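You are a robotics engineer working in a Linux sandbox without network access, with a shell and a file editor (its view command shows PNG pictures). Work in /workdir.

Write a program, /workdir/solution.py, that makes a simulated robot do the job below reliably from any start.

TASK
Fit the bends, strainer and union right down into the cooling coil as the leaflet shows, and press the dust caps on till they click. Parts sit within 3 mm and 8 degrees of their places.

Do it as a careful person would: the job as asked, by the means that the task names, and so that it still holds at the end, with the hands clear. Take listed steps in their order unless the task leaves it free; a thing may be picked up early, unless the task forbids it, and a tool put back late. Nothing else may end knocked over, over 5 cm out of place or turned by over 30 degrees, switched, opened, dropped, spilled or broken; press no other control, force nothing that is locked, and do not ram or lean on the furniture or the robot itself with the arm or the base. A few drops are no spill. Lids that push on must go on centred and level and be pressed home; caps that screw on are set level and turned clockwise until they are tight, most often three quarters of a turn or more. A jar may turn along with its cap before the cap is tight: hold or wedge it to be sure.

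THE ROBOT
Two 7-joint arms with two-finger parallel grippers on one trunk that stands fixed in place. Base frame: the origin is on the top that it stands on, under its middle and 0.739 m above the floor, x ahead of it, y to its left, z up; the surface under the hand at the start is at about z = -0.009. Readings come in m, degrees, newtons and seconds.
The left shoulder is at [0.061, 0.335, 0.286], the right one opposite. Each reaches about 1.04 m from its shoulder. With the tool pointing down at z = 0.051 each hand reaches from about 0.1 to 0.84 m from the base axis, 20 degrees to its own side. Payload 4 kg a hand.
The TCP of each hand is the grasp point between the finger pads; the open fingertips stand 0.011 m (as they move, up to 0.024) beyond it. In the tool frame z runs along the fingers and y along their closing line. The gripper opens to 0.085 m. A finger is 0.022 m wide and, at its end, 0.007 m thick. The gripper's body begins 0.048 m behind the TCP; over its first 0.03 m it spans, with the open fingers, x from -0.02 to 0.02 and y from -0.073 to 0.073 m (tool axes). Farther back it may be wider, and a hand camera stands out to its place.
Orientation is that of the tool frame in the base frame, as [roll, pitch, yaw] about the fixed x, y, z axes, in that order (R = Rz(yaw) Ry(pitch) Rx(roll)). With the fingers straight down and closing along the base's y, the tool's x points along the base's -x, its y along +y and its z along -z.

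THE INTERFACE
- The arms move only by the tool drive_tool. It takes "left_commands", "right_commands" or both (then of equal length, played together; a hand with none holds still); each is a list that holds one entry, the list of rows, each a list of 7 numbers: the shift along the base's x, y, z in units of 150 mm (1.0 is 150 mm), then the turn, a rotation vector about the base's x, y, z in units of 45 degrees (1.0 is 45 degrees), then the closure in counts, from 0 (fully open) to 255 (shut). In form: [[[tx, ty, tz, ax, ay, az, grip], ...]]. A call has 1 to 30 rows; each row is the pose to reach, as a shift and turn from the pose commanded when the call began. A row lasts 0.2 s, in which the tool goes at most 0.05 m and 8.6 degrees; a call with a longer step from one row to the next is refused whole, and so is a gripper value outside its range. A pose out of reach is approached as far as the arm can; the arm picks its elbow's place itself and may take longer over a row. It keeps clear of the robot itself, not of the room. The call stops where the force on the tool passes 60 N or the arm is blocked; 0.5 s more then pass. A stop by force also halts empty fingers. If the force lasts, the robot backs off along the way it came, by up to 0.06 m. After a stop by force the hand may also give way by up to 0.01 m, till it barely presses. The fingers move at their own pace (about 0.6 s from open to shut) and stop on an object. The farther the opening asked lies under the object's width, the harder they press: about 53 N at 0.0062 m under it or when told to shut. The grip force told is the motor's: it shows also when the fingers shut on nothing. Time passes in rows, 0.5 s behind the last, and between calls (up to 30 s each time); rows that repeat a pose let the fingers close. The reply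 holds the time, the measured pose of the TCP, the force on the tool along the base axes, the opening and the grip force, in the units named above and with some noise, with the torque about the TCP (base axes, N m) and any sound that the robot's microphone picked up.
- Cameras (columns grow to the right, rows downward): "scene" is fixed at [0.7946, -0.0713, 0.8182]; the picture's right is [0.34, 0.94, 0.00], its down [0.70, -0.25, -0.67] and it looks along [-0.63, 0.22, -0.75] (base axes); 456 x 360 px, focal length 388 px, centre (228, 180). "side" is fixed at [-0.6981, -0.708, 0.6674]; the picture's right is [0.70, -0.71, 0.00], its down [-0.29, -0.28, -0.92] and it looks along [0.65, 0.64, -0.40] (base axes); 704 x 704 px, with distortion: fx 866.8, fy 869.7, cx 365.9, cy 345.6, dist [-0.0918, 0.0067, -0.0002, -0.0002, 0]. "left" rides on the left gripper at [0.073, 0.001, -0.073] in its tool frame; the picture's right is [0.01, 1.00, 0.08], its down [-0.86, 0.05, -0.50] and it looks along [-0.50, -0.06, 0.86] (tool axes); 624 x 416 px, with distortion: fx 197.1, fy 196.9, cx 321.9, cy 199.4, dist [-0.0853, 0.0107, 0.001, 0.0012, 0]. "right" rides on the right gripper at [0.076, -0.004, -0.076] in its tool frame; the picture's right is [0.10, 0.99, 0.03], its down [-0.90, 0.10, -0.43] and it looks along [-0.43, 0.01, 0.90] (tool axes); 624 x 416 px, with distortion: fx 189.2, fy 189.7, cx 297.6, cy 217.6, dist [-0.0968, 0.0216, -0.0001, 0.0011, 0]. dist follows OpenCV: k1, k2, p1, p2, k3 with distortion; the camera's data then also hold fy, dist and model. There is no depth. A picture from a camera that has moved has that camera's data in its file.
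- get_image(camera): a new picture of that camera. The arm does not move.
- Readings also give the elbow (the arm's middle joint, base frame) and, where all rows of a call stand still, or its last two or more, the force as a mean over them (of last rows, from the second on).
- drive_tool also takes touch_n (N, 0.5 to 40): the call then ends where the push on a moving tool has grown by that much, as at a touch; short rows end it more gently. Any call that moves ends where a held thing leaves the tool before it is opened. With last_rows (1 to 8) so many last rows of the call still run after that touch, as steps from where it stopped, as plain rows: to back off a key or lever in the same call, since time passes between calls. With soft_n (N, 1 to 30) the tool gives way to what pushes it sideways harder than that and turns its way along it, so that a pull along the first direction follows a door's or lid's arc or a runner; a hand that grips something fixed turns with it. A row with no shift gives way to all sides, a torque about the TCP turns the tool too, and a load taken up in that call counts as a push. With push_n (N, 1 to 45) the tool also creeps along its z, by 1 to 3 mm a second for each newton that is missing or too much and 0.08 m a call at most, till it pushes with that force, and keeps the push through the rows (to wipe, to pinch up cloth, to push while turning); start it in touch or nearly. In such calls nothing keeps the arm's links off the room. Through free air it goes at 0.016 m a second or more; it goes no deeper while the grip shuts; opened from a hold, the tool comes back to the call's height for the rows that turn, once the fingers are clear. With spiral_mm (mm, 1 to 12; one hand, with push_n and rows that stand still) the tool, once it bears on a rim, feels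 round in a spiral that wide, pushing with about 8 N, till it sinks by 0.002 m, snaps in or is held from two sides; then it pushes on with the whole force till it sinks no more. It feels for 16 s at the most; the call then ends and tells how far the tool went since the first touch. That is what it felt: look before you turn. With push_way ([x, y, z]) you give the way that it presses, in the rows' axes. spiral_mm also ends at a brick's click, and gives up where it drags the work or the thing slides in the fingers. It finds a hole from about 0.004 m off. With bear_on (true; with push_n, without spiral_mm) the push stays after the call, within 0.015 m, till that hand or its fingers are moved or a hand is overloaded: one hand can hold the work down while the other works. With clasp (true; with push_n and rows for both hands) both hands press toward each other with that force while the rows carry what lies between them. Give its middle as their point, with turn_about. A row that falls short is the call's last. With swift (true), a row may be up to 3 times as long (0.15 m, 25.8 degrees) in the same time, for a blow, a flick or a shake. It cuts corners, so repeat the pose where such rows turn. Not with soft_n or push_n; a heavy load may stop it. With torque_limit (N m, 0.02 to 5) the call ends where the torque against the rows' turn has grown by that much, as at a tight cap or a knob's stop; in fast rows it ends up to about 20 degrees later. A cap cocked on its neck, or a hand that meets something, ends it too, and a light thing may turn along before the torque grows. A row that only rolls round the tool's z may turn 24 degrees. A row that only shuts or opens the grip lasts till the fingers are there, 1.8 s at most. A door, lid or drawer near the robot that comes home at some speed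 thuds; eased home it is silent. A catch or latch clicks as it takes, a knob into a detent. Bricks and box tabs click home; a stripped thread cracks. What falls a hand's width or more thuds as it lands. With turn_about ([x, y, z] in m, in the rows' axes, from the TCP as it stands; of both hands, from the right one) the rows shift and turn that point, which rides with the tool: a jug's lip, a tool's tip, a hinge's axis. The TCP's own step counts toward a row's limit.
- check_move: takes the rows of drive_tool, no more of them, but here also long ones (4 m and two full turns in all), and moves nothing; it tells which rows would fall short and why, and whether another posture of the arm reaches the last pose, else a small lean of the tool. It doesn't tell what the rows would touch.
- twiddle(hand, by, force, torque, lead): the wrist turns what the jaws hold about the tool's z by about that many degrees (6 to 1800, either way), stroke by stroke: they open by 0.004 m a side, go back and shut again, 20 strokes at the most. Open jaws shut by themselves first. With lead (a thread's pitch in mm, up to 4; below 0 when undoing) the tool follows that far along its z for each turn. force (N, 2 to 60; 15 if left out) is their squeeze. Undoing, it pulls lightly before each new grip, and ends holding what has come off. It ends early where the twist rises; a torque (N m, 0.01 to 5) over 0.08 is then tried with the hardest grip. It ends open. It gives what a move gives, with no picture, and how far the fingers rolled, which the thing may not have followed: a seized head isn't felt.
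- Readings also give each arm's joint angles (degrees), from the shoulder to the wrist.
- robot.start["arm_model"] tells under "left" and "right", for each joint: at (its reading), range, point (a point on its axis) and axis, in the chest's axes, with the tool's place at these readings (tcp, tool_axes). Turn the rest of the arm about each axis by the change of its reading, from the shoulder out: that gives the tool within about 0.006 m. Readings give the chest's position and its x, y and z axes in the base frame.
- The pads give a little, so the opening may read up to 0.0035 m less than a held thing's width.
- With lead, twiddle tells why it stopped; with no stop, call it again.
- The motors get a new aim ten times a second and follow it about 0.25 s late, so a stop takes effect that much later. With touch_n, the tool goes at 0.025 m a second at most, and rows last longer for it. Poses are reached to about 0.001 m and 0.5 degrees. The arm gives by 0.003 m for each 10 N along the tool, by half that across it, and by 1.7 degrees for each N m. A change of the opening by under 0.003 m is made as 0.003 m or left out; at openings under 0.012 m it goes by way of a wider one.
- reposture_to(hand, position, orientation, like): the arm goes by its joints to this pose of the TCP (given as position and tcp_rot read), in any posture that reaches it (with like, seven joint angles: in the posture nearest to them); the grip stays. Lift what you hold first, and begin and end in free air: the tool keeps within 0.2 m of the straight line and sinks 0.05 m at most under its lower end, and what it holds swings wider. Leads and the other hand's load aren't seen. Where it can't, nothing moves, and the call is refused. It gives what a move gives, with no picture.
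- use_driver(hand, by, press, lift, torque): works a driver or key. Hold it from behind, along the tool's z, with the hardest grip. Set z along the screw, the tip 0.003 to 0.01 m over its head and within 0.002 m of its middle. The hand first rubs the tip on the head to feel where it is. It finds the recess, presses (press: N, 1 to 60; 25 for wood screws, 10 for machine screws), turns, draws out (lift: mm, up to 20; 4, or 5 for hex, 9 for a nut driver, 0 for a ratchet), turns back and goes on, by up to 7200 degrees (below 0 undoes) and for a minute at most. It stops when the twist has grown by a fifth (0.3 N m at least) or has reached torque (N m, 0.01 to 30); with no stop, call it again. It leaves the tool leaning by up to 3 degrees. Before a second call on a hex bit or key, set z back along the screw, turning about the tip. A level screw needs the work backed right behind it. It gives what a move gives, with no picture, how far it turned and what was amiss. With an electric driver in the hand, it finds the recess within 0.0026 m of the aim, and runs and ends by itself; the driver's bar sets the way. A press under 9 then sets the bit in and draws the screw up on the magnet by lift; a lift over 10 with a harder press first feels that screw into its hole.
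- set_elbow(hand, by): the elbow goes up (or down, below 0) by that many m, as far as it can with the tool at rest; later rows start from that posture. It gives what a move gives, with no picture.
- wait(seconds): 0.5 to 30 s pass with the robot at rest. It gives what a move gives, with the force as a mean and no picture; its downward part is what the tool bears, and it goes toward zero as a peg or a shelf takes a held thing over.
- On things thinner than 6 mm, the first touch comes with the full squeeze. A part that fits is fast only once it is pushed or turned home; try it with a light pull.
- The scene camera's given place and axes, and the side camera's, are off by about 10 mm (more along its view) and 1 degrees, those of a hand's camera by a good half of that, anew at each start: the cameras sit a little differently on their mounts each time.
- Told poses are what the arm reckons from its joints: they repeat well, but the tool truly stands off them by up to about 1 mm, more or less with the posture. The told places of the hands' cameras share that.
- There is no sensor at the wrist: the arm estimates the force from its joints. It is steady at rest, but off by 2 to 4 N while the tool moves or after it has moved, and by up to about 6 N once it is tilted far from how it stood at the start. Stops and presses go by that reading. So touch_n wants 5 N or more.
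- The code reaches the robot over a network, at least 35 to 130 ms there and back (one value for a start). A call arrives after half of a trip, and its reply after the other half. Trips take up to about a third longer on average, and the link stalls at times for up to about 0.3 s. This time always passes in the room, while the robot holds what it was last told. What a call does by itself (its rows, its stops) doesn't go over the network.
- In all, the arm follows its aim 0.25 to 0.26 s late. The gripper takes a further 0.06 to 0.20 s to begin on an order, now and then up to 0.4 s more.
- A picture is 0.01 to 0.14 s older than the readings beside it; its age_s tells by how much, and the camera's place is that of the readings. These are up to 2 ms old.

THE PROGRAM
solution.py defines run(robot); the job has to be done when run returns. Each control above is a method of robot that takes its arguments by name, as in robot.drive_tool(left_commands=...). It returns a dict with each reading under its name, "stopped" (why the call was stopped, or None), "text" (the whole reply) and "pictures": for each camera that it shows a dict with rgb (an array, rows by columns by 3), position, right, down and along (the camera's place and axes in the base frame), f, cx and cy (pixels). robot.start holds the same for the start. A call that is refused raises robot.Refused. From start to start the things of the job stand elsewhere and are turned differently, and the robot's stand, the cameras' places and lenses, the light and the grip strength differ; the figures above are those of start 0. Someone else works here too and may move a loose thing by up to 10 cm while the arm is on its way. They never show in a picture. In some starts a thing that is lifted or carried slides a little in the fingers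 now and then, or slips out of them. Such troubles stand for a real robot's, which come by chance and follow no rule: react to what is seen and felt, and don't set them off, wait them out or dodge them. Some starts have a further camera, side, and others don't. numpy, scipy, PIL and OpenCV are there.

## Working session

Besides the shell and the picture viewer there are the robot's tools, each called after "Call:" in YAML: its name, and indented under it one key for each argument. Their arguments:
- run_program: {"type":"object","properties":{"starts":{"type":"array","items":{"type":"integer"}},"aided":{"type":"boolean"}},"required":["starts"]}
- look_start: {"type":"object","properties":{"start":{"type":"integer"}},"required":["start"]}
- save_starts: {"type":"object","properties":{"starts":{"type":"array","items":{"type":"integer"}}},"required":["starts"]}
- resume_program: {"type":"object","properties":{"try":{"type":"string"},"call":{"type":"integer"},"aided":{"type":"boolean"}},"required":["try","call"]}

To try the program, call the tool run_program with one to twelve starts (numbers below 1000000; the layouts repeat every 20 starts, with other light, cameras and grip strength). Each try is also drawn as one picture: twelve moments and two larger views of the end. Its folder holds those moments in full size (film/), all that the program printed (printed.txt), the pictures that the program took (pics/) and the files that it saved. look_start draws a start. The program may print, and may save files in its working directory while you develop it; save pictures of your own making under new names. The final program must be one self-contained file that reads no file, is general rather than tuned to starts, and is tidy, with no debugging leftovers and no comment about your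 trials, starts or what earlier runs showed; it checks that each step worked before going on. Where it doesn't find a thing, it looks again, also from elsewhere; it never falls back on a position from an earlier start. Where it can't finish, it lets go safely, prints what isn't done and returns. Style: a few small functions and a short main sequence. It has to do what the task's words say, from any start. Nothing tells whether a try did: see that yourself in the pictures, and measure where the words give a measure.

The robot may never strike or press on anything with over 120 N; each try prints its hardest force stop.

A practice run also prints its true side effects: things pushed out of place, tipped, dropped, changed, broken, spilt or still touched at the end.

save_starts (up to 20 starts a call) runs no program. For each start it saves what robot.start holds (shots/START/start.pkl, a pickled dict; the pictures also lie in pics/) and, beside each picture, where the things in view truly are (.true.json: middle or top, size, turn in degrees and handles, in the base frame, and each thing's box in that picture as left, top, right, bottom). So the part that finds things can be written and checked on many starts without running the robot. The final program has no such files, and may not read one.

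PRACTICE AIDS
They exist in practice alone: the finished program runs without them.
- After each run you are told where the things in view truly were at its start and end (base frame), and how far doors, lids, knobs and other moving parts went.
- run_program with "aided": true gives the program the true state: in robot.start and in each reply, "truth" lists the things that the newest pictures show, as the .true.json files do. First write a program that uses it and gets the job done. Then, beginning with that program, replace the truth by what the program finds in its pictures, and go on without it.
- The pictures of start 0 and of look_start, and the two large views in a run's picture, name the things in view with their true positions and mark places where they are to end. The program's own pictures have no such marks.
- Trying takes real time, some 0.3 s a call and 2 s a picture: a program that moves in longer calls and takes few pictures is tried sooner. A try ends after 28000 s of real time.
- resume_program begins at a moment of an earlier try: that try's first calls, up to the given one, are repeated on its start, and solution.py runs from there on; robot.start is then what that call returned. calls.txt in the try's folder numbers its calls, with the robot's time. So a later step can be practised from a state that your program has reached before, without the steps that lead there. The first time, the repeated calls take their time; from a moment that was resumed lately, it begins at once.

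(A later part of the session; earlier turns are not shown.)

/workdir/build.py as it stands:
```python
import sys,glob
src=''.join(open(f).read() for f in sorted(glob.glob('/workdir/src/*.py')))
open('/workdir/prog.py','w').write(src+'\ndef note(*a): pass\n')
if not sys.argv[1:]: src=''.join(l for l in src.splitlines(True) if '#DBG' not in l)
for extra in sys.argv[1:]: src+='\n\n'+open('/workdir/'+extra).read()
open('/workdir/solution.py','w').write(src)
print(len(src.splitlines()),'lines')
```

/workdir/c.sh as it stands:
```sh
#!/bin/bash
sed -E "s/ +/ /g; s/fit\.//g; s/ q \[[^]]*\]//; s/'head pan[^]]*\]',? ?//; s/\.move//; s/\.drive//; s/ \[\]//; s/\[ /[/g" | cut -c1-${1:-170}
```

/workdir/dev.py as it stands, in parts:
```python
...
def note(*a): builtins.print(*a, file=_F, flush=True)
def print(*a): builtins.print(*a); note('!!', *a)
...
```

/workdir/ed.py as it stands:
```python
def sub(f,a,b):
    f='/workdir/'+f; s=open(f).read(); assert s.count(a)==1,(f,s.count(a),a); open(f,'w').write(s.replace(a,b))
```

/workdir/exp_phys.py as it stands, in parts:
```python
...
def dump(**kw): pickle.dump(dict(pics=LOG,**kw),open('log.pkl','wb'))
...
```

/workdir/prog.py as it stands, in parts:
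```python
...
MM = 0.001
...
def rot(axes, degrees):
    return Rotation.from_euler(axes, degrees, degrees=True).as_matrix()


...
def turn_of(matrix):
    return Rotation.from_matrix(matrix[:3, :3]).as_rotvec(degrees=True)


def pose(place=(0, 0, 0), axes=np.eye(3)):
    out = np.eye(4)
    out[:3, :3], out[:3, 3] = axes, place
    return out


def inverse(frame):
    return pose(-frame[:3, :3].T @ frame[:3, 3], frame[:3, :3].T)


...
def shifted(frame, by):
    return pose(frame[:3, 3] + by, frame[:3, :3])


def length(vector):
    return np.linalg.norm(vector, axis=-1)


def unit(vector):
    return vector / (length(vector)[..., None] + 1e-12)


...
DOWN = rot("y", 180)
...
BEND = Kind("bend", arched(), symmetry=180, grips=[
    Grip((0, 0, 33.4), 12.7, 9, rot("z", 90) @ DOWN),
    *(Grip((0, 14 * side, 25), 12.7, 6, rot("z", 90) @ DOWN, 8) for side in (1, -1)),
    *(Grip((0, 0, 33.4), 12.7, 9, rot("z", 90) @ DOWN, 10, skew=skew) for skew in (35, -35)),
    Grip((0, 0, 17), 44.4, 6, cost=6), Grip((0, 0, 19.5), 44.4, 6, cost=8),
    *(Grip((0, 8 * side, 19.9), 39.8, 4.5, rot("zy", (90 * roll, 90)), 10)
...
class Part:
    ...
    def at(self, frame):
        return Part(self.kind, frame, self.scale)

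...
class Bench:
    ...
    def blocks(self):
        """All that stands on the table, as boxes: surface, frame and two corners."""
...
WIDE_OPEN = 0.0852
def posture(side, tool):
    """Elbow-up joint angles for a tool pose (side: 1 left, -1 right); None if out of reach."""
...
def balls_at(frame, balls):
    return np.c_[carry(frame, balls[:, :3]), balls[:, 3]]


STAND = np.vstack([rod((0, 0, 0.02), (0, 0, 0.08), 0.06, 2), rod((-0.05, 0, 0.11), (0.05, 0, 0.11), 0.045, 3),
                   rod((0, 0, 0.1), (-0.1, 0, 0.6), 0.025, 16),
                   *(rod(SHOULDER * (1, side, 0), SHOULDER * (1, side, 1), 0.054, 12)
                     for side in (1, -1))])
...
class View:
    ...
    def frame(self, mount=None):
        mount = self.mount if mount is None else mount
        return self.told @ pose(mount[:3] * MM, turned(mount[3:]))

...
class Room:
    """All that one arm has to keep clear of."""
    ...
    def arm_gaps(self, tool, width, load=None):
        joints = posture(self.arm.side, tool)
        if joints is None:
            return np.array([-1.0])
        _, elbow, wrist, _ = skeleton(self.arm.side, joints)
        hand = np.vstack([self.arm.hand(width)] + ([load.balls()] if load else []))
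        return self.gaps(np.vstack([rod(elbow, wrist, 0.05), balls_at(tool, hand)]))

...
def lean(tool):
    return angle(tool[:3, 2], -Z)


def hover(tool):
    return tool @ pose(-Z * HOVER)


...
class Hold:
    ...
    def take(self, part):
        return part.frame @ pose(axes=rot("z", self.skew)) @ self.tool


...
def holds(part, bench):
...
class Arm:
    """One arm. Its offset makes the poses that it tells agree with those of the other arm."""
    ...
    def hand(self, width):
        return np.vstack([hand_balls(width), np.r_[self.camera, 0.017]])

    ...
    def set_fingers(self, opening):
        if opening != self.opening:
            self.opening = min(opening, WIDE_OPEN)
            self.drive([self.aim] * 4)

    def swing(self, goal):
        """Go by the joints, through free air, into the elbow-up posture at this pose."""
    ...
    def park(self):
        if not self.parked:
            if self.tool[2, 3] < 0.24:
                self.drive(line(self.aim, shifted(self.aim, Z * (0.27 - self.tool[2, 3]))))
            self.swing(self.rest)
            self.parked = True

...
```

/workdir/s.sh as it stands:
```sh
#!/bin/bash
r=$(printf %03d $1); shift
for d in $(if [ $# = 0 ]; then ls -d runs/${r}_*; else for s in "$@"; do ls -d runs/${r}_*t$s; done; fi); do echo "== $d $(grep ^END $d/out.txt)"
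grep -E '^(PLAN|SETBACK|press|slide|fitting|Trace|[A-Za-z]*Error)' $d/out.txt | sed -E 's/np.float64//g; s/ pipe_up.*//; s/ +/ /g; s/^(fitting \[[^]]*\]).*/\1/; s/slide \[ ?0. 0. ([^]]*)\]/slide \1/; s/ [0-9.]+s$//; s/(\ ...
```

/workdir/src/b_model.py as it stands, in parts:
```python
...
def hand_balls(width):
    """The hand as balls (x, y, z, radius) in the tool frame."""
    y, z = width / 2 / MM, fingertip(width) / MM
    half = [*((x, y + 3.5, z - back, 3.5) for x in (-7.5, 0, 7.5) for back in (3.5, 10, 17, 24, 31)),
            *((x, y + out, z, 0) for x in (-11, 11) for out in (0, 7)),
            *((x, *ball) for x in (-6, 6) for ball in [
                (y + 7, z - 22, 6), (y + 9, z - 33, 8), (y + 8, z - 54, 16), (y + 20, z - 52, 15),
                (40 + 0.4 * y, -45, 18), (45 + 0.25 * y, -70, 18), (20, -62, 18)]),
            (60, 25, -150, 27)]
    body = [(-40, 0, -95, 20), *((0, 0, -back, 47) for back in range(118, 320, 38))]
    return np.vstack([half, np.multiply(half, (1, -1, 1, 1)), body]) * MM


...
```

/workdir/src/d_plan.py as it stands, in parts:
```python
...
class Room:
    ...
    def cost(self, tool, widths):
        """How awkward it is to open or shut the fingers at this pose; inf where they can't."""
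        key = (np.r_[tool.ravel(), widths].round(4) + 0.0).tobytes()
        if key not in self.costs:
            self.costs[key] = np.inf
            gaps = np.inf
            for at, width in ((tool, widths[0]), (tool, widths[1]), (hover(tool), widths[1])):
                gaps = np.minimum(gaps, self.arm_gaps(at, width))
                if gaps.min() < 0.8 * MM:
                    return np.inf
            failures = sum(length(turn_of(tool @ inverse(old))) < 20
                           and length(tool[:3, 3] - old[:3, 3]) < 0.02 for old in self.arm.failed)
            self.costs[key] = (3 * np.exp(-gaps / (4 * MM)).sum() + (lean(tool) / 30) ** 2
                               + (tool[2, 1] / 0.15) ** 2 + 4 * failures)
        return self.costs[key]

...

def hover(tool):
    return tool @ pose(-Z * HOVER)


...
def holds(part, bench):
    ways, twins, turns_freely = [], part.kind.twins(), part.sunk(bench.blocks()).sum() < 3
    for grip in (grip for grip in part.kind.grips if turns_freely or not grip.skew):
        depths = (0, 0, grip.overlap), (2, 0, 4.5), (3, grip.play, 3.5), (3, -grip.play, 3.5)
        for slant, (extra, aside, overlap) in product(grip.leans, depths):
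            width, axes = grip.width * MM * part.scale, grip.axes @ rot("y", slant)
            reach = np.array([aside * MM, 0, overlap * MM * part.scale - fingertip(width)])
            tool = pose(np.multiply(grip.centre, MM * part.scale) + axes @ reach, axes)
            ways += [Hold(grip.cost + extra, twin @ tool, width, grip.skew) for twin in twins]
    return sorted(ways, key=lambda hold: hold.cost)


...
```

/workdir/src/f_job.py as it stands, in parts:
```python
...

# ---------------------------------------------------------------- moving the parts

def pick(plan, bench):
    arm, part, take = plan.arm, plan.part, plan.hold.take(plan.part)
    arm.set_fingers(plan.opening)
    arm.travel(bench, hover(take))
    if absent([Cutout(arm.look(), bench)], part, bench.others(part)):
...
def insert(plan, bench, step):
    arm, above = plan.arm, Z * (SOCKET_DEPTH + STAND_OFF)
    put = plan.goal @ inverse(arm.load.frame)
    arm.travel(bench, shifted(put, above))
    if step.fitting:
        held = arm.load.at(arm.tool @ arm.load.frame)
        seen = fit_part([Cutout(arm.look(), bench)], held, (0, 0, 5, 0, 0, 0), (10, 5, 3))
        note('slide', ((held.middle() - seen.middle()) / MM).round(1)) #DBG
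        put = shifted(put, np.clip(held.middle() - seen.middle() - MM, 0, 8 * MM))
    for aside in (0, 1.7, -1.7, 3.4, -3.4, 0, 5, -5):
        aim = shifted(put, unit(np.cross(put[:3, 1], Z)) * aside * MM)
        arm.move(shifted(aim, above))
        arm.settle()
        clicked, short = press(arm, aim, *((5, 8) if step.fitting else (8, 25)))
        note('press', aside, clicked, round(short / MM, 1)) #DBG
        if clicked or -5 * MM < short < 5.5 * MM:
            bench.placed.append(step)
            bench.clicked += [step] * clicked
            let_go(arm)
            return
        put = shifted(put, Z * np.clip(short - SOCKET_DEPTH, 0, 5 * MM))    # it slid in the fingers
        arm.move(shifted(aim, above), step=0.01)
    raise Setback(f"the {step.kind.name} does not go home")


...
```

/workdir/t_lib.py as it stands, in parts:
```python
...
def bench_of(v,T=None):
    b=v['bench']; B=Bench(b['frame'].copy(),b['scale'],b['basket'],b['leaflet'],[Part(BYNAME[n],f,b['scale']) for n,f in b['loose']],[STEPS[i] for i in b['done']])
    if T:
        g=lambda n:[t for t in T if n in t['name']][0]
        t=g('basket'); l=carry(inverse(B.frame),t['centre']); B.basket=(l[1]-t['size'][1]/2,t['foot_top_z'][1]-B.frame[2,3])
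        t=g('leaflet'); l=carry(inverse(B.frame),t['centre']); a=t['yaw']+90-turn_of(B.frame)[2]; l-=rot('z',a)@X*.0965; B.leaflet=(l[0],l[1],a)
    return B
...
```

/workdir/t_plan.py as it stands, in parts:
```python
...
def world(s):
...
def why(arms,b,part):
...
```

View /workdir/runs/016_start17/film.png

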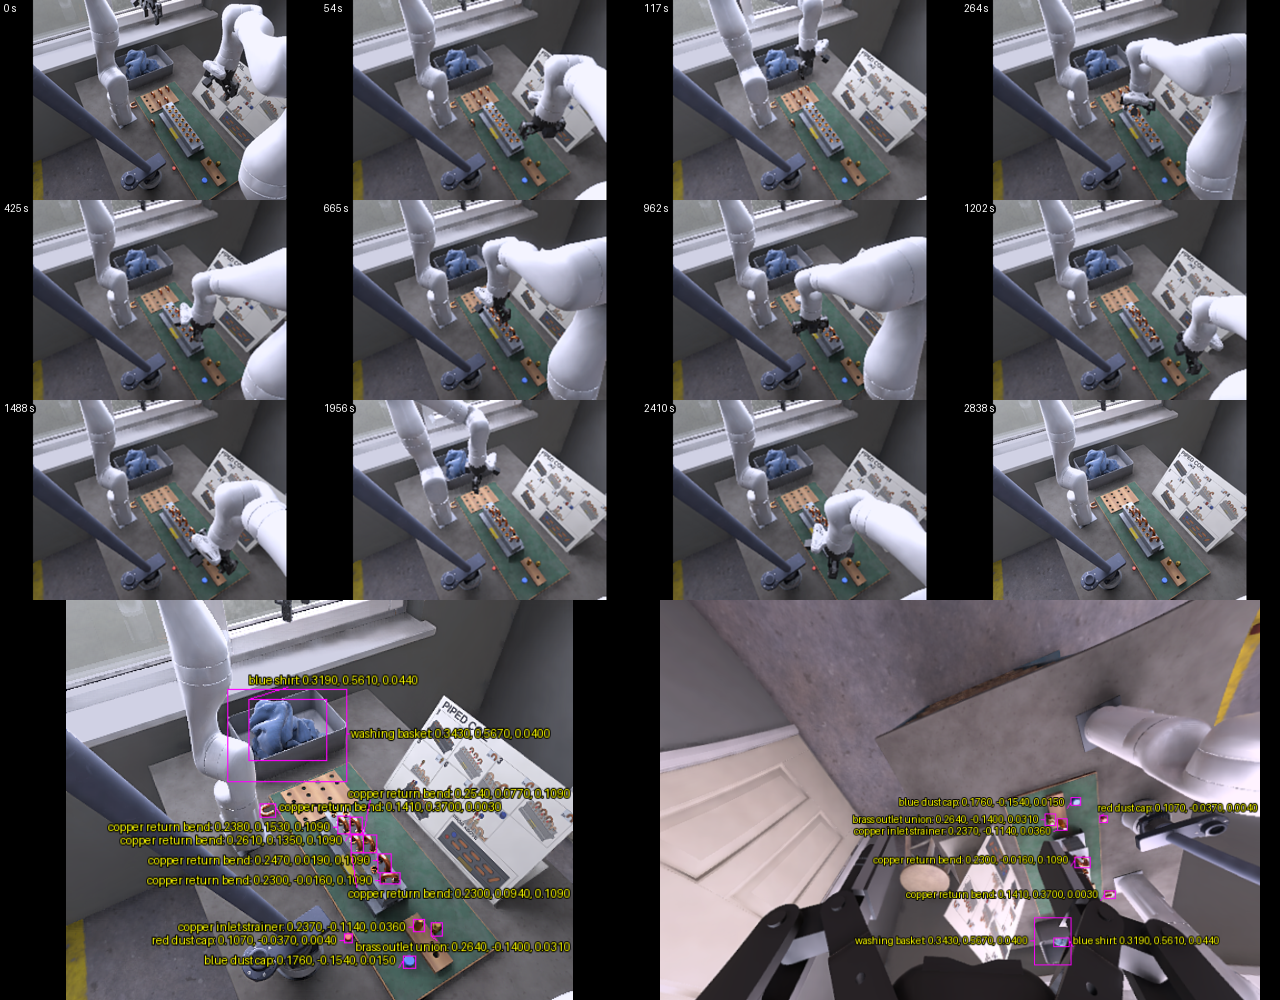

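```bash
cd /workdir && cat > t17.py <<'E'
from t_plan import *
D=log(16,17); v=D['views'][61]; arms,_=world(17); b=bench_of(v)
part=[p for p in b.loose if p.kind is BEND][0]
print(part.frame.round(3)); why(arms,b,part)
a=arms[0]; room=Room(a,b,part)
names=[s for s,_,_ in b.blocks()]; names[-6:]='label','plate','plate','basket','shirt','leaflet'; names+=['STAND','other','cups']+['part']*20
for h in holds(part,b):
    t=h.take(part)
    if lean(t)>66: continue
    G=[room.arm_gaps(x,ww) for x,ww in ((t,h.width),(t,h.width+.006),(hover(t),h.width+.006))]
    if min(map(len,G))>1:
        g=np.min(G,0)
        if g.min()>-.002:
            B=balls_at(t,a.hand(h.width+.014)); d=np.hypot(*(B[:,:2]-(.06,.33)).T)-B[:,3]-.054
            print(h.cost,round(lean(t)),round(h.width*1e3),t[:3,2].round(2),t[:3,0].round(2),[(names[i],round(g[i]*1e3,1)) for i in np.argsort(g)[:3]],round(d.min()*1e3,1),(a.hand(h.width+.014)[d.argmin()]*1e3).round())
t=v['tool'].copy(); t[:3,3]=(.1444,.3694,.0324)
B=balls_at(t,a.hand(.0551)); d=np.hypot(*(B[:,:2]-(.06,.33)).T)-B[:,3]-.054
print(t.round(2))
for i in np.argsort(d)[:6]: print(round(d[i]*1e3,1),(a.hand(.0551)[i]*1e3).round(),(B[i]*1e3).round())
E
python3 t17.py | sed 's/np.float64//g'; grep -h "^R" runs/014*/out.txt | ./c.sh 170; grep -B1 SETBACK runs/016_start17/out.txt | grep feel | ./c.sh 230 | cut -d' ' -f6- | head -11
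```

```text
[[ 0.    -0.147 -0.989  0.16 ]
 [-0.    -0.989  0.147  0.367]
 [-1.     0.    -0.     0.002]
 [ 0.     0.     0.     1.   ]]
   right [(1.8, 'table', 15, 41, 11), (1.8, 'table', 15, 41, 9), (1.3, 'table', 30, 41, 11), (1.3, 'table', 30, 41, 9), (-0.1, 'table', 15, 12, 12)]
   left [(-7.3, 'table', 36, 12, 12), (-7.3, 'table', 36, 12, 12), (-7.3, 'table', 36, 12, 12), (-7.3, 'table', 36, 12, 12), (-7.3, 'table', 36, 12, 12)]
8 15 41 [-0.26  0.04 -0.97] [ 0.96 -0.14 -0.26] [('table', (-1.0)), ('wood', (11.2)), ('STAND', (11.8))] 11.4 [-40.   0. -95.  20.]
9 15 41 [-0.26  0.04 -0.97] [ 0.96 -0.14 -0.26] [('table', (1.8)), ('STAND', (6.1)), ('plate', (12.2))] 5.9 [-40.   0. -95.  20.]
9 30 41 [-0.49  0.07 -0.87] [ 0.86 -0.13 -0.5 ] [('table', (1.3)), ('STAND', (10.5)), ('wood', (12.7))] 9.4 [-11.  34.  20.   0.]
9 15 12 [-0.26  0.04 -0.97] [ 0.96 -0.14 -0.26] [('table', (-1.0)), ('wood', (3.5)), ('board', (6.1))] 12.2 [-40.   0. -95.  20.]
9 15 12 [-0.26  0.04 -0.97] [-0.96  0.14  0.26] [('STAND', (-1.0)), ('table', (-1.0)), ('wood', (2.6))] -1.2 [ 89.  -2. -83.  17.]
9 15 12 [-0.26  0.04 -0.97] [ 0.96 -0.14 -0.26] [('table', (-1.0)), ('wood', (2.6)), ('board', (5.4))] 28.0 [ -6.  45. -45.  18.]
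10 15 41 [-0.26  0.04 -0.97] [ 0.96 -0.14 -0.26] [('table', (-1.0)), ('STAND', (10.0)), ('wood', (13.3))] 9.6 [-40.   0. -95.  20.]
11 15 41 [-0.26  0.04 -0.97] [ 0.96 -0.14 -0.26] [('table', (1.8)), ('STAND', (4.4)), ('plate', (10.1))] 4.2 [-40.   0. -95.  20.]
11 30 41 [-0.49  0.07 -0.87] [ 0.86 -0.13 -0.5 ] [('table', (1.3)), ('STAND', (8.4)), ('wood', (12.7))] 7.1 [-11.  34.  20.   0.]
11 15 12 [-0.26  0.04 -0.97] [ 0.96 -0.14 -0.26] [('table', (-1.0)), ('wood', (3.5)), ('board', (6.1))] 12.2 [-40.   0. -95.  20.]
11 15 12 [-0.26  0.04 -0.97] [-0.96  0.14  0.26] [('STAND', (-1.0)), ('table', (-1.0)), ('wood', (2.6))] -1.2 [ 89.  -2. -83.  17.]
11 15 12 [-0.26  0.04 -0.97] [ 0.96 -0.14 -0.26] [('table', (-1.0)), ('wood', (2.6)), ('board', (5.4))] 28.0 [ -6.  45. -45.  18.]
12 15 12 [-0.26  0.04 -0.97] [ 0.96 -0.14 -0.26] [('table', (-0.1)), ('wood', (3.3)), ('board', (6.0))] 12.4 [-40.   0. -95.  20.]
12 15 12 [-0.26  0.04 -0.97] [ 0.96 -0.14 -0.26] [('table', (-0.1)), ('wood', (3.3)), ('board', (6.0))] 12.4 [-40.   0. -95.  20.]
12 15 12 [-0.26  0.04 -0.97] [-0.96  0.14  0.26] [('STAND', (-1.0)), ('table', (-0.1)), ('wood', (2.4))] -1.1 [ 89.  -2. -83.  17.]
12 15 12 [-0.26  0.04 -0.97] [-0.96  0.14  0.26] [('STAND', (-1.0)), ('table', (-0.1)), ('wood', (2.4))] -1.1 [ 89.  -2. -83.  17.]
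12 15 12 [-0.26  0.04 -0.97] [ 0.96 -0.14 -0.26] [('table', (-0.1)), ('wood', (2.4)), ('board', (5.2))] 28.2 [ -6.  45. -45.  18.]
12 15 12 [-0.26  0.04 -0.97] [ 0.96 -0.14 -0.26] [('table', (-0.1)), ('wood', (2.4)), ('board', (5.2))] 28.2 [ -6.  45. -45.  18.]
[[ 0.96 -0.15 -0.25  0.14]
 [-0.14 -0.99  0.03  0.37]
 [-0.26  0.   -0.97  0.03]
 [ 0.    0.    0.    1.  ]]
7.7 [-40.   0. -95.  20.] [130. 372. 134.  20.]
10.2 [-11.  35.  20.   0.] [124. 337.  16.   0.]
11.3 [ -6.  48. -32.  15.] [140. 322.  65.  15.]
11.5 [ -6.  51. -45.  18.] [143. 318.  78.  18.]
11.8 [-8. 31. 16.  4.] [129. 340.  18.   4.]
12.2 [ -6.  36. -34.  16.] [142. 334.  67.  16.]
R 0.02 -30 0 0 dist 152 gap -8.0 [83. -3. -86. 25.] rot 0 ["right hand out of reach, approached as far as the arm can: row 9 (row 9: the arm would meet the robot's body; 
R noposture -30 0 90
R 0.02 -30 0 -90 dist 121 gap 4.3 [6. -47. -70. 18.] rot 0 ["right hand out of reach, approached as far as the arm can: row 15 (row 15: the arm would meet the robot's bod
R 0.02 -30 0 170 dist 113 gap -11.1 [-45. 0. -95. 28.] rot 0 ["right hand out of reach, approached as far as the arm can: row 16 (row 16: the arm would meet the robot's b
R 0.02 -60 15 0 dist 126 gap -9.9 [83. -3. -86. 25.] rot 0 ['right hand out of reach, approached as far as the arm can: row 14 (row 14: the arm would meet the other arm; 
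R 0.02 -60 30 0 dist 92 gap -13.9 [83. -3. -86. 25.] rot 0 ['right hand out of reach, approached as far as the arm can: row 15 (row 15: the arm would meet the other arm; 
R -60 30 90 AttributeError("'NoneType' object has no attribute 'tolist'")
R 0.02 -60 45 0 dist 79 gap 2.7 [11. 10. 24. 0.] rot 0 ["right hand out of reach, approached as far as the arm can: row 17 (row 17: the arm would meet the robot's body; s
R 0.02 -60 45 90 dist 82 gap 1.7 [11. 17. 24. 0.] rot 0 ["right hand out of reach, approached as far as the arm can: row 16 (row 16: the arm would meet the robot's body; 
R 0.02 -60 30 170 dist 75 gap 0.9 [-11. 10. 24. 0.] rot 0 ["right hand out of reach, approached as far as the arm can: row 17 (row 17: the arm would meet the robot's body
R noposture -80 45 -90
R noposture -80 60 0
R 0.055 -30 0 0 dist 152 gap -8.2 [83. -3. -86. 25.] rot 0 ["right hand out of reach, approached as far as the arm can: row 9 (row 9: the arm would meet the robot's body;
R noposture -30 0 90
R 0.055 -30 0 -90 dist 125 gap 3.2 [6. -52. -70. 18.] rot 0 ["right hand out of reach, approached as far as the arm can: row 14 (row 14: the arm would meet the robot's bo
R 0.055 -30 0 170 dist 112 gap -12.0 [-45. 0. -95. 28.] rot 0 ["right hand out of reach, approached as far as the arm can: row 16 (row 16: the arm would meet the robot's 
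R 0.055 -60 15 0 dist 126 gap -8.7 [83. -3. -86. 25.] rot 0 ['right hand out of reach, approached as far as the arm can: row 14 (row 14: the arm would meet the other arm;
R 0.055 -60 30 0 dist 93 gap -13.6 [83. -3. -86. 25.] rot 0 ['right hand out of reach, approached as far as the arm can: row 15 (row 15: the arm would meet the other arm;
R -60 30 90 AttributeError("'NoneType' object has no attribute 'tolist'")
R 0.055 -60 45 0 dist 71 gap -4.6 [83. -3. -86. 25.] rot 0 ["right hand out of reach, approached as far as the arm can: row 18 (row 18: the arm would meet the robot's bod
R 0.055 -60 45 90 dist 92 gap 2.2 [-11. 35. 20. 0.] rot 0 ["right hand out of reach, approached as far as the arm can: row 15 (row 15: the arm would meet the robot's body
R 0.055 -60 30 170 dist 68 gap -2.8 [-45. 0. -95. 28.] rot 0 ['right hand out of reach, approached as far as the arm can: row 19 (row 19: the arm would meet the other arm
R noposture -80 45 -90
R noposture -80 60 0
[144.4 369.4 32.4] f [-2.3 -2.4 1.5] w 0.0551 ["right hand out of reach, approached as far as the arm can: row 9 (row 9: the arm would meet the robot's body; short by 0.005 m and 0.0 d
[144.1 369.9 32.4] f [-1.9 -2.6 0.7] w 0.0551 ["right hand out of reach, approached as far as the arm can: row 10 (row 10: the arm would meet the robot's body; short by 0.006 m and 0.0
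[144.4 369.5 33.4] f [-1.9 -1.1 0.8] w 0.0551 ["right hand out of reach, approached as far as the arm can: row 9 (row 9: the arm would meet the robot's body; short by 0.006 m and 0.0 
[144.9 369.5 34.1] f [-3.2 -1.4 1.7] w 0.0551 ["right hand out of reach, approached as far as the arm can: row 9 (row 9: the arm would meet the robot's body; short by 0.007 m and 0.0 
[144.7 369.1 32.7] f [-2.2 -0.9 -0.1] w 0.0551 ["right hand out of reach, approached as far as the arm can: row 10 (row 10: the arm would meet the robot's body; short by 0.006 m and 0
[144.9 369.3 32.6] f [-3.3 -2.1 1.4] w 0.0551 ["right hand out of reach, approached as far as the arm can: row 10 (row 10: the arm would meet the robot's body; short by 0.006 m and 0.
[144.4 369.6 34.2] f [-0.8 -1. 2. ] w 0.0551 ["right hand out of reach, approached as far as the arm can: row 10 (row 10: the arm would meet the robot's body; short by 0.007 m and 0.0
[144.8 369.7 33.6] f [-2.6 -2.1 0.7] w 0.0551 ["right hand out of reach, approached as far as the arm can: row 9 (row 9: the arm would meet the robot's body; short by 0.006 m and 0.0 
[144.8 369.9 33.5] f [-2.3 -0.9 0.4] w 0.0551 ["right hand out of reach, approached as far as the arm can: row 10 (row 10: the arm would meet the robot's body; short by 0.007 m and 0.
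[144.6 369.7 31.8] f [-2.8 -1.7 0.9] w 0.0551 ["right hand out of reach, approached as far as the arm can: row 10 (row 10: the arm would meet the robot's body; short by 0.005 m and 0
[144.2 369.9 31.9] f [-2. -1.4 1.4] w 0.0551 ["right hand out of reach, approached as far as the arm can: row 9 (row 9: the arm would meet the robot's body; short by 0.004 m and 0.0 
```

```bash
cd /workdir && cat > exp_self2.py <<'E'
def _run(robot):
    import re
    arms = right, left = Arm(robot, "right"), Arm(robot, "left")
    right.other, left.other = left, right
    OUT = []
    for arm in arms:
        arm.other.park(); arm.parked = False; arm.set_fingers(0.03); s = -arm.side
        for name, col, azs in (('col', np.array([0.06, 0.33 * s, 0]), (-70, -30, 0, 30)), ('post', np.zeros(3), (-60, -20, 20, 60))):
          for az, ln, yaw in product(azs, (0, 20, 45), (0, 90, 175, -90)):
            if arm is left and (name == 'col' and az != 0 or ln == 0): continue
            az *= s
            d = rot('z', az) @ X
            axes = rot('z', az) @ rot('y', ln) @ rot('z', yaw) @ DOWN
            a = pose((0.25, 0.15 * s if name == 'col' else 0, 0.26), axes)
            if posture(arm.side, a) is None or posture(arm.side, pose(col + d * .12 + Z * .03, axes)) is None: continue
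            try:
                arm.swing(a)
                for z in (0.02, 0.045):
                    def gap(t):
                        B = balls_at(t, arm.hand(0.03)); return cdist(B[:, :3], STAND[:, :3]) - B[:, 3:] - STAND[:, 3]
                    r = 0.25
                    while gap(pose(col + d * r + Z * z, axes)).min() > 0.025: r -= 0.001
                    P = [pose(col + d * (r - 0.002 * k) + Z * z, axes) for k in range(29)]
                    P = [pose(col + d * (r + .03) + Z * 0.15, axes)] + P
                    rows = [[*((at[:3, 3] - arm.aim[:3, 3]) / 0.15).tolist(), 0, 0, 0, round(255 * (1 - arm.opening / WIDE_OPEN))] for at in P]
                    txt = robot.check_move(**{arm.name + '_commands': [rows]})['text']
                    OUT.append((arm.name, name, az, ln, yaw, z, P, txt, arm.hand(0.03)))
            except Exception as e: note('R', az, ln, yaw, repr(e)[:100])
        pickle.dump(OUT, open('probe.pkl', 'wb'))
E
python3 build.py dev.py exp_self2.py
```

```text
1557 lines
```

Call:
run_program:
  starts: [16]
  aided: true

```text
start 16: the program ran to its end; ended at 627 s after 250 calls; force stops 0; side effects: none; picture: runs/017_start16/film.png
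truly, at the start (base frame, m): copper return bend middle [0.278, 0.318, 0.03], turned 85.0 degrees; copper return bend middle [0.205, 0.205, 0.011], turned -31.0 degrees; copper return bend middle [0.327, 0.314, 0.03], turned 85.0 degrees; copper return bend middle [0.321, 0.239, 0.03], turned 85.0 degrees; copper return bend middle [0.377, 0.31, 0.03], turned -94.0 degrees; copper return bend middle [0.371, 0.235, 0.03], turned 84.0 degrees; copper return bend middle [0.492, 0.263, 0.03], turned 167.0 degrees; copper inlet strainer middle [0.316, -0.19, 0.04], turned 61.0 degrees; brass outlet union middle [0.335, -0.3, 0.035], turned -152.0 degrees; red dust cap middle [0.208, -0.15, 0.018], turned -71.0 degrees; blue dust cap middle [0.253, -0.241, 0.018], turned 170.0 degrees; small cooling coil middle [0.314, 0.025, 0.06], turned -95.0 degrees; blue shirt middle [0.375, 0.503, 0.045], its own corners (two of the hem, then the upper outer ends) [[0.376, 0.409, 0.005], [0.357, 0.516, 0.003], [0.497, 0.413, 0.014], [0.31, 0.44, 0.003]], the middle of its top edge [0.416, 0.611, 0.006], 12% lying open; washing basket middle [0.398, 0.51, 0.04], turned -5.0 degrees; coil job board middle [0.343, 0.023, 0.011], turned -95.0 degrees; coil leaflet middle [0.617, -0.002, 0.13], turned -93.0 degrees
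truly, at the end (base frame, m): copper return bend middle [0.278, 0.318, 0.03], turned 85.0 degrees; copper return bend middle [0.205, 0.205, 0.011], turned -31.0 degrees; copper return bend middle [0.327, 0.314, 0.03], turned 85.0 degrees; copper return bend middle [0.321, 0.239, 0.03], turned 85.0 degrees; copper return bend middle [0.377, 0.31, 0.03], turned -94.0 degrees; copper return bend middle [0.371, 0.235, 0.03], turned 84.0 degrees; copper return bend middle [0.492, 0.263, 0.03], turned 167.0 degrees; copper inlet strainer middle [0.316, -0.19, 0.04], turned 61.0 degrees; brass outlet union middle [0.335, -0.3, 0.035], turned -152.0 degrees; red dust cap middle [0.208, -0.15, 0.018], turned -71.0 degrees; blue dust cap middle [0.253, -0.241, 0.018], turned 170.0 degrees; small cooling coil middle [0.314, 0.025, 0.06], turned -95.0 degrees; coil job board middle [0.343, 0.023, 0.011], turned -95.0 degrees; coil leaflet middle [0.617, -0.002, 0.13], turned -93.0 degrees
```

```bash
cd /workdir && python3 build.py dev.py && cat > t_probe.py <<'E'
from t_lib import *
import re
O=pickle.load(open('runs/017_start16/probe.pkl','rb')); print(len(O)); print(O[0][7][:500])
for name,ob,az,ln,yaw,z,P,txt,H in O:
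    m=re.search(r'row (\d+): ([^;]*)',txt)
    if not m: print(name[0],ob,az,ln,yaw,z,'none'); continue
    k=int(m[1])-1
    if 'meet' not in m[2]: continue
    t=P[k]; B=balls_at(t,H); G=cdist(B[:,:3],STAND[:,:3])-B[:,3:]-STAND[:,3]; i,j=np.unravel_index(G.argmin(),G.shape)
    print(name[0],ob,az,ln,yaw,int(z*1e3),'k',k,'gap %.0f'%(G.min()*1e3),*(H[i]*1e3).round().astype(int),'z%d'%(B[i,2]*1e3),m[2][-4:],end=' | ' if z<.03 else '\n')
E
python3 t_probe.py
```

```text
1526 lines
164
right hand would fall short: row 21, 22, 23, 24, 25, 26, 27, 28, 29, 30 (row 21: the arm would meet the robot's body; short by 0.004 m and 0.0 degrees; no clear posture reaches the last pose from here; it does with the tool turned by [14.0, 5.0, 0.0] degrees about the base axes)
r col -70 0 0 20 k 20 gap -13 89 7 -87 17 z107 body | r col -70 0 0 45 k 20 gap -13 89 7 -87 17 z132 body
r col -70 0 90 0.02 none
r col -70 0 90 0.045 none
r col -70 0 175 20 k 17 gap -7 -40 0 -95 20 z115  arm | r col -70 0 175 45 k 19 gap -11 -40 0 -95 20 z140  arm
r col -70 0 -90 20 k 15 gap -3 -6 -49 -70 18 z90 body | r col -70 0 -90 45 k 15 gap -4 6 -49 -70 18 z114 body
r col -70 20 0 0.02 none
r col -70 20 0 0.045 none
r col -70 20 90 0.02 none
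r col -70 20 90 0.045 none
r col -70 20 175 0.02 none
r col -70 20 175 0.045 none
r col -70 20 -90 0.02 none
r col -70 20 -90 0.045 none
r col -70 45 90 0.02 none
r col -70 45 90 0.045 none
r col -70 45 175 0.02 none
r col -70 45 175 0.045 none
r col -70 45 -90 0.02 none
r col -70 45 -90 0.045 none
r col -30 0 0 20 k 18 gap -9 89 7 -87 17 z107 body | r col -30 0 0 45 k 18 gap -9 89 7 -87 17 z132 body
r col -30 0 175 20 k 16 gap -5 -40 0 -95 20 z115  arm | r col -30 0 175 45 k 17 gap -7 -40 0 -95 20 z140 body
r col -30 0 -90 20 k 14 gap -1 -6 -49 -70 18 z90 body | r col -30 0 -90 45 k 14 gap -2 -6 -49 -70 18 z115 body
r col -30 20 0 20 k 21 gap -15 89 7 -87 17 z132 body | r col -30 20 0 45 k 21 gap -15 89 7 -87 17 z157 body
r col -30 20 175 20 k 15 gap -4 -40 0 -95 20 z122 body | r col -30 20 175 45 k 15 gap -3 -40 0 -95 20 z147 body
r col -30 20 -90 20 k 18 gap -10 -6 -46 -45 18 z78 body | r col -30 20 -90 45 k 18 gap -10 -6 -46 -45 18 z103 body
r col -30 45 0 20 k 24 gap -18 11 -15 24 0 z10 body | r col -30 45 0 45 k 14 gap -0 11 -15 24 0 z35 body
r col -30 45 90 20 k 16 gap -5 -11 22 24 0 z18 body | r col -30 45 90 45 k 14 gap -1 -11 22 24 0 z43 body
r col -30 45 175 20 k 25 gap -20 -11 15 24 0 z11 body | r col -30 45 175 45 k 15 gap -2 -11 15 24 0 z36 body
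r col -30 45 -90 20 k 16 gap -5 -11 -22 24 0 z18 body | r col -30 45 -90 45 k 14 gap -1 -11 -22 24 0 z43 body
r col 0 0 0 20 k 17 gap -7 89 7 -87 17 z107 body | r col 0 0 0 45 k 17 gap -7 89 7 -87 17 z132 body
r col 0 0 175 20 k 16 gap -5 -40 0 -95 20 z115 body | r col 0 0 175 45 k 16 gap -5 -40 0 -95 20 z140 body
r col 0 0 -90 20 k 13 gap 1 -6 -49 -70 18 z90 body | r col 0 0 -90 45 k 13 gap 0 -6 -49 -70 18 z115 body
r col 0 20 0 20 k 20 gap -13 89 7 -87 17 z132 body | r col 0 20 0 45 k 20 gap -13 89 7 -87 17 z157 body
r col 0 20 90 20 k 17 gap -8 -6 46 -45 18 z78 body | r col 0 20 90 45 k 17 gap -8 -6 46 -45 18 z103 body
r col 0 20 175 20 k 14 gap -2 -40 0 -95 20 z122 body | r col 0 20 175 45 k 14 gap -1 -40 0 -95 20 z147 body
r col 0 20 -90 20 k 16 gap -6 -6 -46 -45 18 z78 body | r col 0 20 -90 45 k 16 gap -6 -6 -46 -45 18 z103 body
r post -20 0 0 0.02 none
r post -20 0 0 0.045 none
r post -20 0 175 0.02 none
r post -20 0 175 0.045 none
r post -20 0 -90 0.02 none
r post -20 0 -90 0.045 none
r post -20 20 0 0.02 none
r post -20 20 0 0.045 none
r post -20 20 90 0.02 none
r post -20 20 90 0.045 none
r post -20 20 175 0.02 none
r post -20 20 175 0.045 none
r post -20 20 -90 0.02 none
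r post -20 20 -90 0.045 none
r post -20 45 90 20 k 26 gap -20 -6 46 -45 18 z84 body | r post -20 45 90 45 k 27 gap -27 -6 46 -45 18 z109 body
r post -20 45 175 20 k 26 gap -24 -11 15 24 0 z11 body | r post -20 45 175 45 k 18 gap -8 -11 15 24 0 z36 body
r post -20 45 -90 20 k 26 gap -20 6 -46 -45 18 z84 body | r post -20 45 -90 45 k 27 gap -27 6 -46 -45 18 z109 body
r post 20 0 0 0.02 none
r post 20 0 0 0.045 none
r post 20 0 90 0.02 none
r post 20 0 90 0.045 none
r post 20 0 175 0.02 none
r post 20 0 175 0.045 none
r post 20 0 -90 0.02 none
r post 20 0 -90 0.045 none
r post 20 20 0 0.02 none
r post 20 20 0 0.045 none
r post 20 20 90 0.02 none
r post 20 20 90 0.045 none
r post 20 20 175 0.02 none
r post 20 20 175 0.045 none
r post 20 20 -90 0.02 none
r post 20 20 -90 0.045 none
r post 20 45 0 0.02 none
r post 20 45 0 45 k 18 gap -8 11 15 24 0 z35 body
r post 20 45 90 20 k 26 gap -20 6 46 -45 18 z84 body | r post 20 45 90 45 k 27 gap -27 6 46 -45 18 z109 body
r post 20 45 175 20 k 26 gap -24 -11 15 24 0 z11 body | r post 20 45 175 45 k 18 gap -7 -11 15 24 0 z36 body
r post 20 45 -90 20 k 26 gap -20 -6 -46 -45 18 z84 body | r post 20 45 -90 45 k 27 gap -27 -6 -46 -45 18 z109 body
r post 60 0 90 20 k 0 gap 8 -40 0 -95 20 z245  arm | r post 60 0 90 45 k 0 gap 8 -40 0 -95 20 z245  arm
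r post 60 0 175 20 k 0 gap -1 6 -49 -70 18 z220  arm | r post 60 0 175 45 k 0 gap -1 6 -49 -70 18 z220  arm
r post 60 0 -90 20 k 0 gap -33 89 7 -87 17 z237  arm | r post 60 0 -90 45 k 0 gap -33 89 7 -87 17 z237  arm
r post 60 20 90 20 k 0 gap -1 -40 0 -95 20 z239  arm | r post 60 20 90 45 k 0 gap -1 -40 0 -95 20 z239  arm
r post 60 20 175 20 k 0 gap -7 6 -49 -70 18 z212 body | r post 60 20 175 45 k 0 gap -7 6 -49 -70 18 z212 body
r post 60 20 -90 20 k 0 gap -46 89 7 -87 17 z229  arm | r post 60 20 -90 45 k 0 gap -46 89 7 -87 17 z229  arm
l col 0 20 0 20 k 20 gap -14 88 2 -88 17 z132 body | l col 0 20 0 45 k 20 gap -14 88 2 -88 17 z157 body
l col 0 20 90 20 k 16 gap -6 -6 46 -45 18 z78 body | l col 0 20 90 45 k 16 gap -6 -6 46 -45 18 z103 body
l col 0 20 175 20 k 14 gap -2 -40 0 -95 20 z122 body | l col 0 20 175 45 k 14 gap -1 -40 0 -95 20 z147 body
l col 0 20 -90 20 k 16 gap -6 -6 -46 -45 18 z78 body | l col 0 20 -90 45 k 16 gap -6 -6 -46 -45 18 z103 body
l post 20 20 0 0.02 none
l post 20 20 0 0.045 none
l post 20 20 90 0.02 none
l post 20 20 90 0.045 none
l post 20 20 175 0.02 none
l post 20 20 175 0.045 none
l post 20 20 -90 0.02 none
l post 20 20 -90 0.045 none
l post 20 45 90 20 k 26 gap -20 6 46 -45 18 z84 body | l post 20 45 90 45 k 27 gap -27 6 46 -45 18 z109 body
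l post 20 45 175 20 k 26 gap -24 -11 15 24 0 z11 body | l post 20 45 175 45 k 18 gap -7 -11 15 24 0 z36 body
l post 20 45 -90 20 k 26 gap -20 -6 -46 -45 18 z84 body | l post 20 45 -90 45 k 27 gap -27 -6 -46 -45 18 z109 body
l post -20 20 0 0.02 none
l post -20 20 0 0.045 none
l post -20 20 90 0.02 none
l post -20 20 90 0.045 none
l post -20 20 175 0.02 none
l post -20 20 175 0.045 none
l post -20 20 -90 0.02 none
l post -20 20 -90 0.045 none
l post -20 45 0 0.02 none
l post -20 45 0 45 k 19 gap -8 11 -15 24 0 z35 body
l post -20 45 90 20 k 26 gap -20 -6 46 -45 18 z84 body | l post -20 45 90 45 k 27 gap -27 -6 46 -45 18 z109 body
l post -20 45 175 20 k 26 gap -24 -11 15 24 0 z11 body | l post -20 45 175 45 k 18 gap -8 -11 15 24 0 z36 body
l post -20 45 -90 20 k 26 gap -20 6 -46 -45 18 z84 body | l post -20 45 -90 45 k 27 gap -27 6 -46 -45 18 z109 body
l post -60 20 90 20 k 0 gap -45 88 2 -88 17 z233  arm | l post -60 20 90 45 k 0 gap -45 88 2 -88 17 z233  arm
l post -60 20 175 20 k 0 gap -7 6 49 -70 18 z215  arm | l post -60 20 175 45 k 0 gap -7 6 49 -70 18 z215  arm
l post -60 20 -90 20 k 0 gap -1 -40 0 -95 20 z239  arm | l post -60 20 -90 45 k 0 gap -1 -40 0 -95 20 z239  arm
```

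```bash
cd /workdir && python3 - <<'E'
from ed import sub
sub('src/b_model.py','body = [(-40, 0, -95, 20)','body = [(-45, 0, -95, 20)')
sub('src/d_plan.py','''            failures = sum(length(turn_of(tool @ inverse(old))) < 20
                           and length(tool[:3, 3] - old[:3, 3]) < 0.02 for old in self.arm.failed)
            self.costs[key] = (3 * np.exp(-gaps / (4 * MM)).sum() + (lean(tool) / 30) ** 2
                               + (tool[2, 1] / 0.15) ** 2 + 4 * failures)
''','''            failures = sum(likeness(tool, old) for old in self.arm.failed)
            self.costs[key] = (3 * np.exp(-gaps / (4 * MM)).sum() + (lean(tool) / 30) ** 2
                               + (tool[2, 1] / 0.15) ** 2 + 9 * failures)
''')
sub('src/d_plan.py','''def hover(tool):''','''def likeness(a, b):
    return np.exp(-(length(turn_of(a @ inverse(b))) / 14) ** 2 - (length((a - b)[:3, 3]) / 0.015) ** 2)


def hover(tool):''')
sub('src/d_plan.py','depths = (0, 0, grip.overlap), (2, 0, 4.5), (3, grip.play, 3.5), (3, -grip.play, 3.5)','depths = (0, 0, grip.overlap), (2, 0, 4.5), (3, grip.play, 3.5), (3, -grip.play, 3.5), (9, 0, 2)')
sub('src/f_job.py','''    for aside in (0, 1.7, -1.7, 3.4, -3.4, 0, 5, -5):
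        aim = shifted(put, unit(np.cross(put[:3, 1], Z)) * aside * MM)
''','''    for aside in SEARCH:
        aim = shifted(put, aside @ [unit(np.cross(put[:3, 1], Z)), put[:3, 1]])
''')
sub('src/f_job.py',"note('press', aside, clicked","note('press', *(aside / MM).round(1), clicked")
sub('src/f_job.py','''# ---------------------------------------------------------------- moving the parts
''','''# ---------------------------------------------------------------- moving the parts

SEARCH = 1.7 * MM * np.array([(0, 0), (1, 0), (-1, 0), (0, 1), (0, -1), (2, 0), (-2, 0), (0, 0), (1, 1),
                              (-1, -1), (1, -1), (-1, 1), (3, 0), (-3, 0), (0, 2), (0, -2)])

''')
E
sed -i 's/\^press 0 False/^press 0.0 0.0 False/' s.sh
python3 build.py dev.py && (python3 t_plan.py 0 1 2 3 4 5 6 7 8 9 > /tmp/a.txt & python3 t_plan.py 10 11 12 13 14 15 16 17 18 19 > /tmp/b.txt; wait; cat /tmp/a.txt /tmp/b.txt)
```

```text
1533 lines
0 15s r15/30,30 w12 g5.1
1 21s r*12/0,0 w42 g5.2 r*19/45,45 w42 g7.9 r3/15,15 r*18/15,15 w37 g4.0 r*20/45,45 w42 g7.9 r2/15,15
2 13s 
3 14s r5/12,30
4 13s r6/30,30 r2/15,15
5 11s 
6 16s r*12/0,0 w12 g2.3 r*18/30,60 w42 g4.0 l15/30,60 w15 g2.9
7 11s 
8 12s 
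9 12s r3/15,15
10 12s r14/30,60 w16 g4.0
11 14s l14/15,15 w44 g1.6 l2/15,15
12 11s l3/9,15
13 12s 
14 18s r4/15,15 r17/15,15 w42 g3.6 r2/15,15
15 12s 
16 15s r*23/6,20 w13 g2.6 r21/45,45 w44 g8.3
17 16s r3/15,15 r*16/15,15 w41 g1.2 l21/60,30 w41 g7.5 l12/30,30 w15 g1.2
18 11s r2/15,15
19 16s l3/15,15 l11/36,60 w12 g16.6
```

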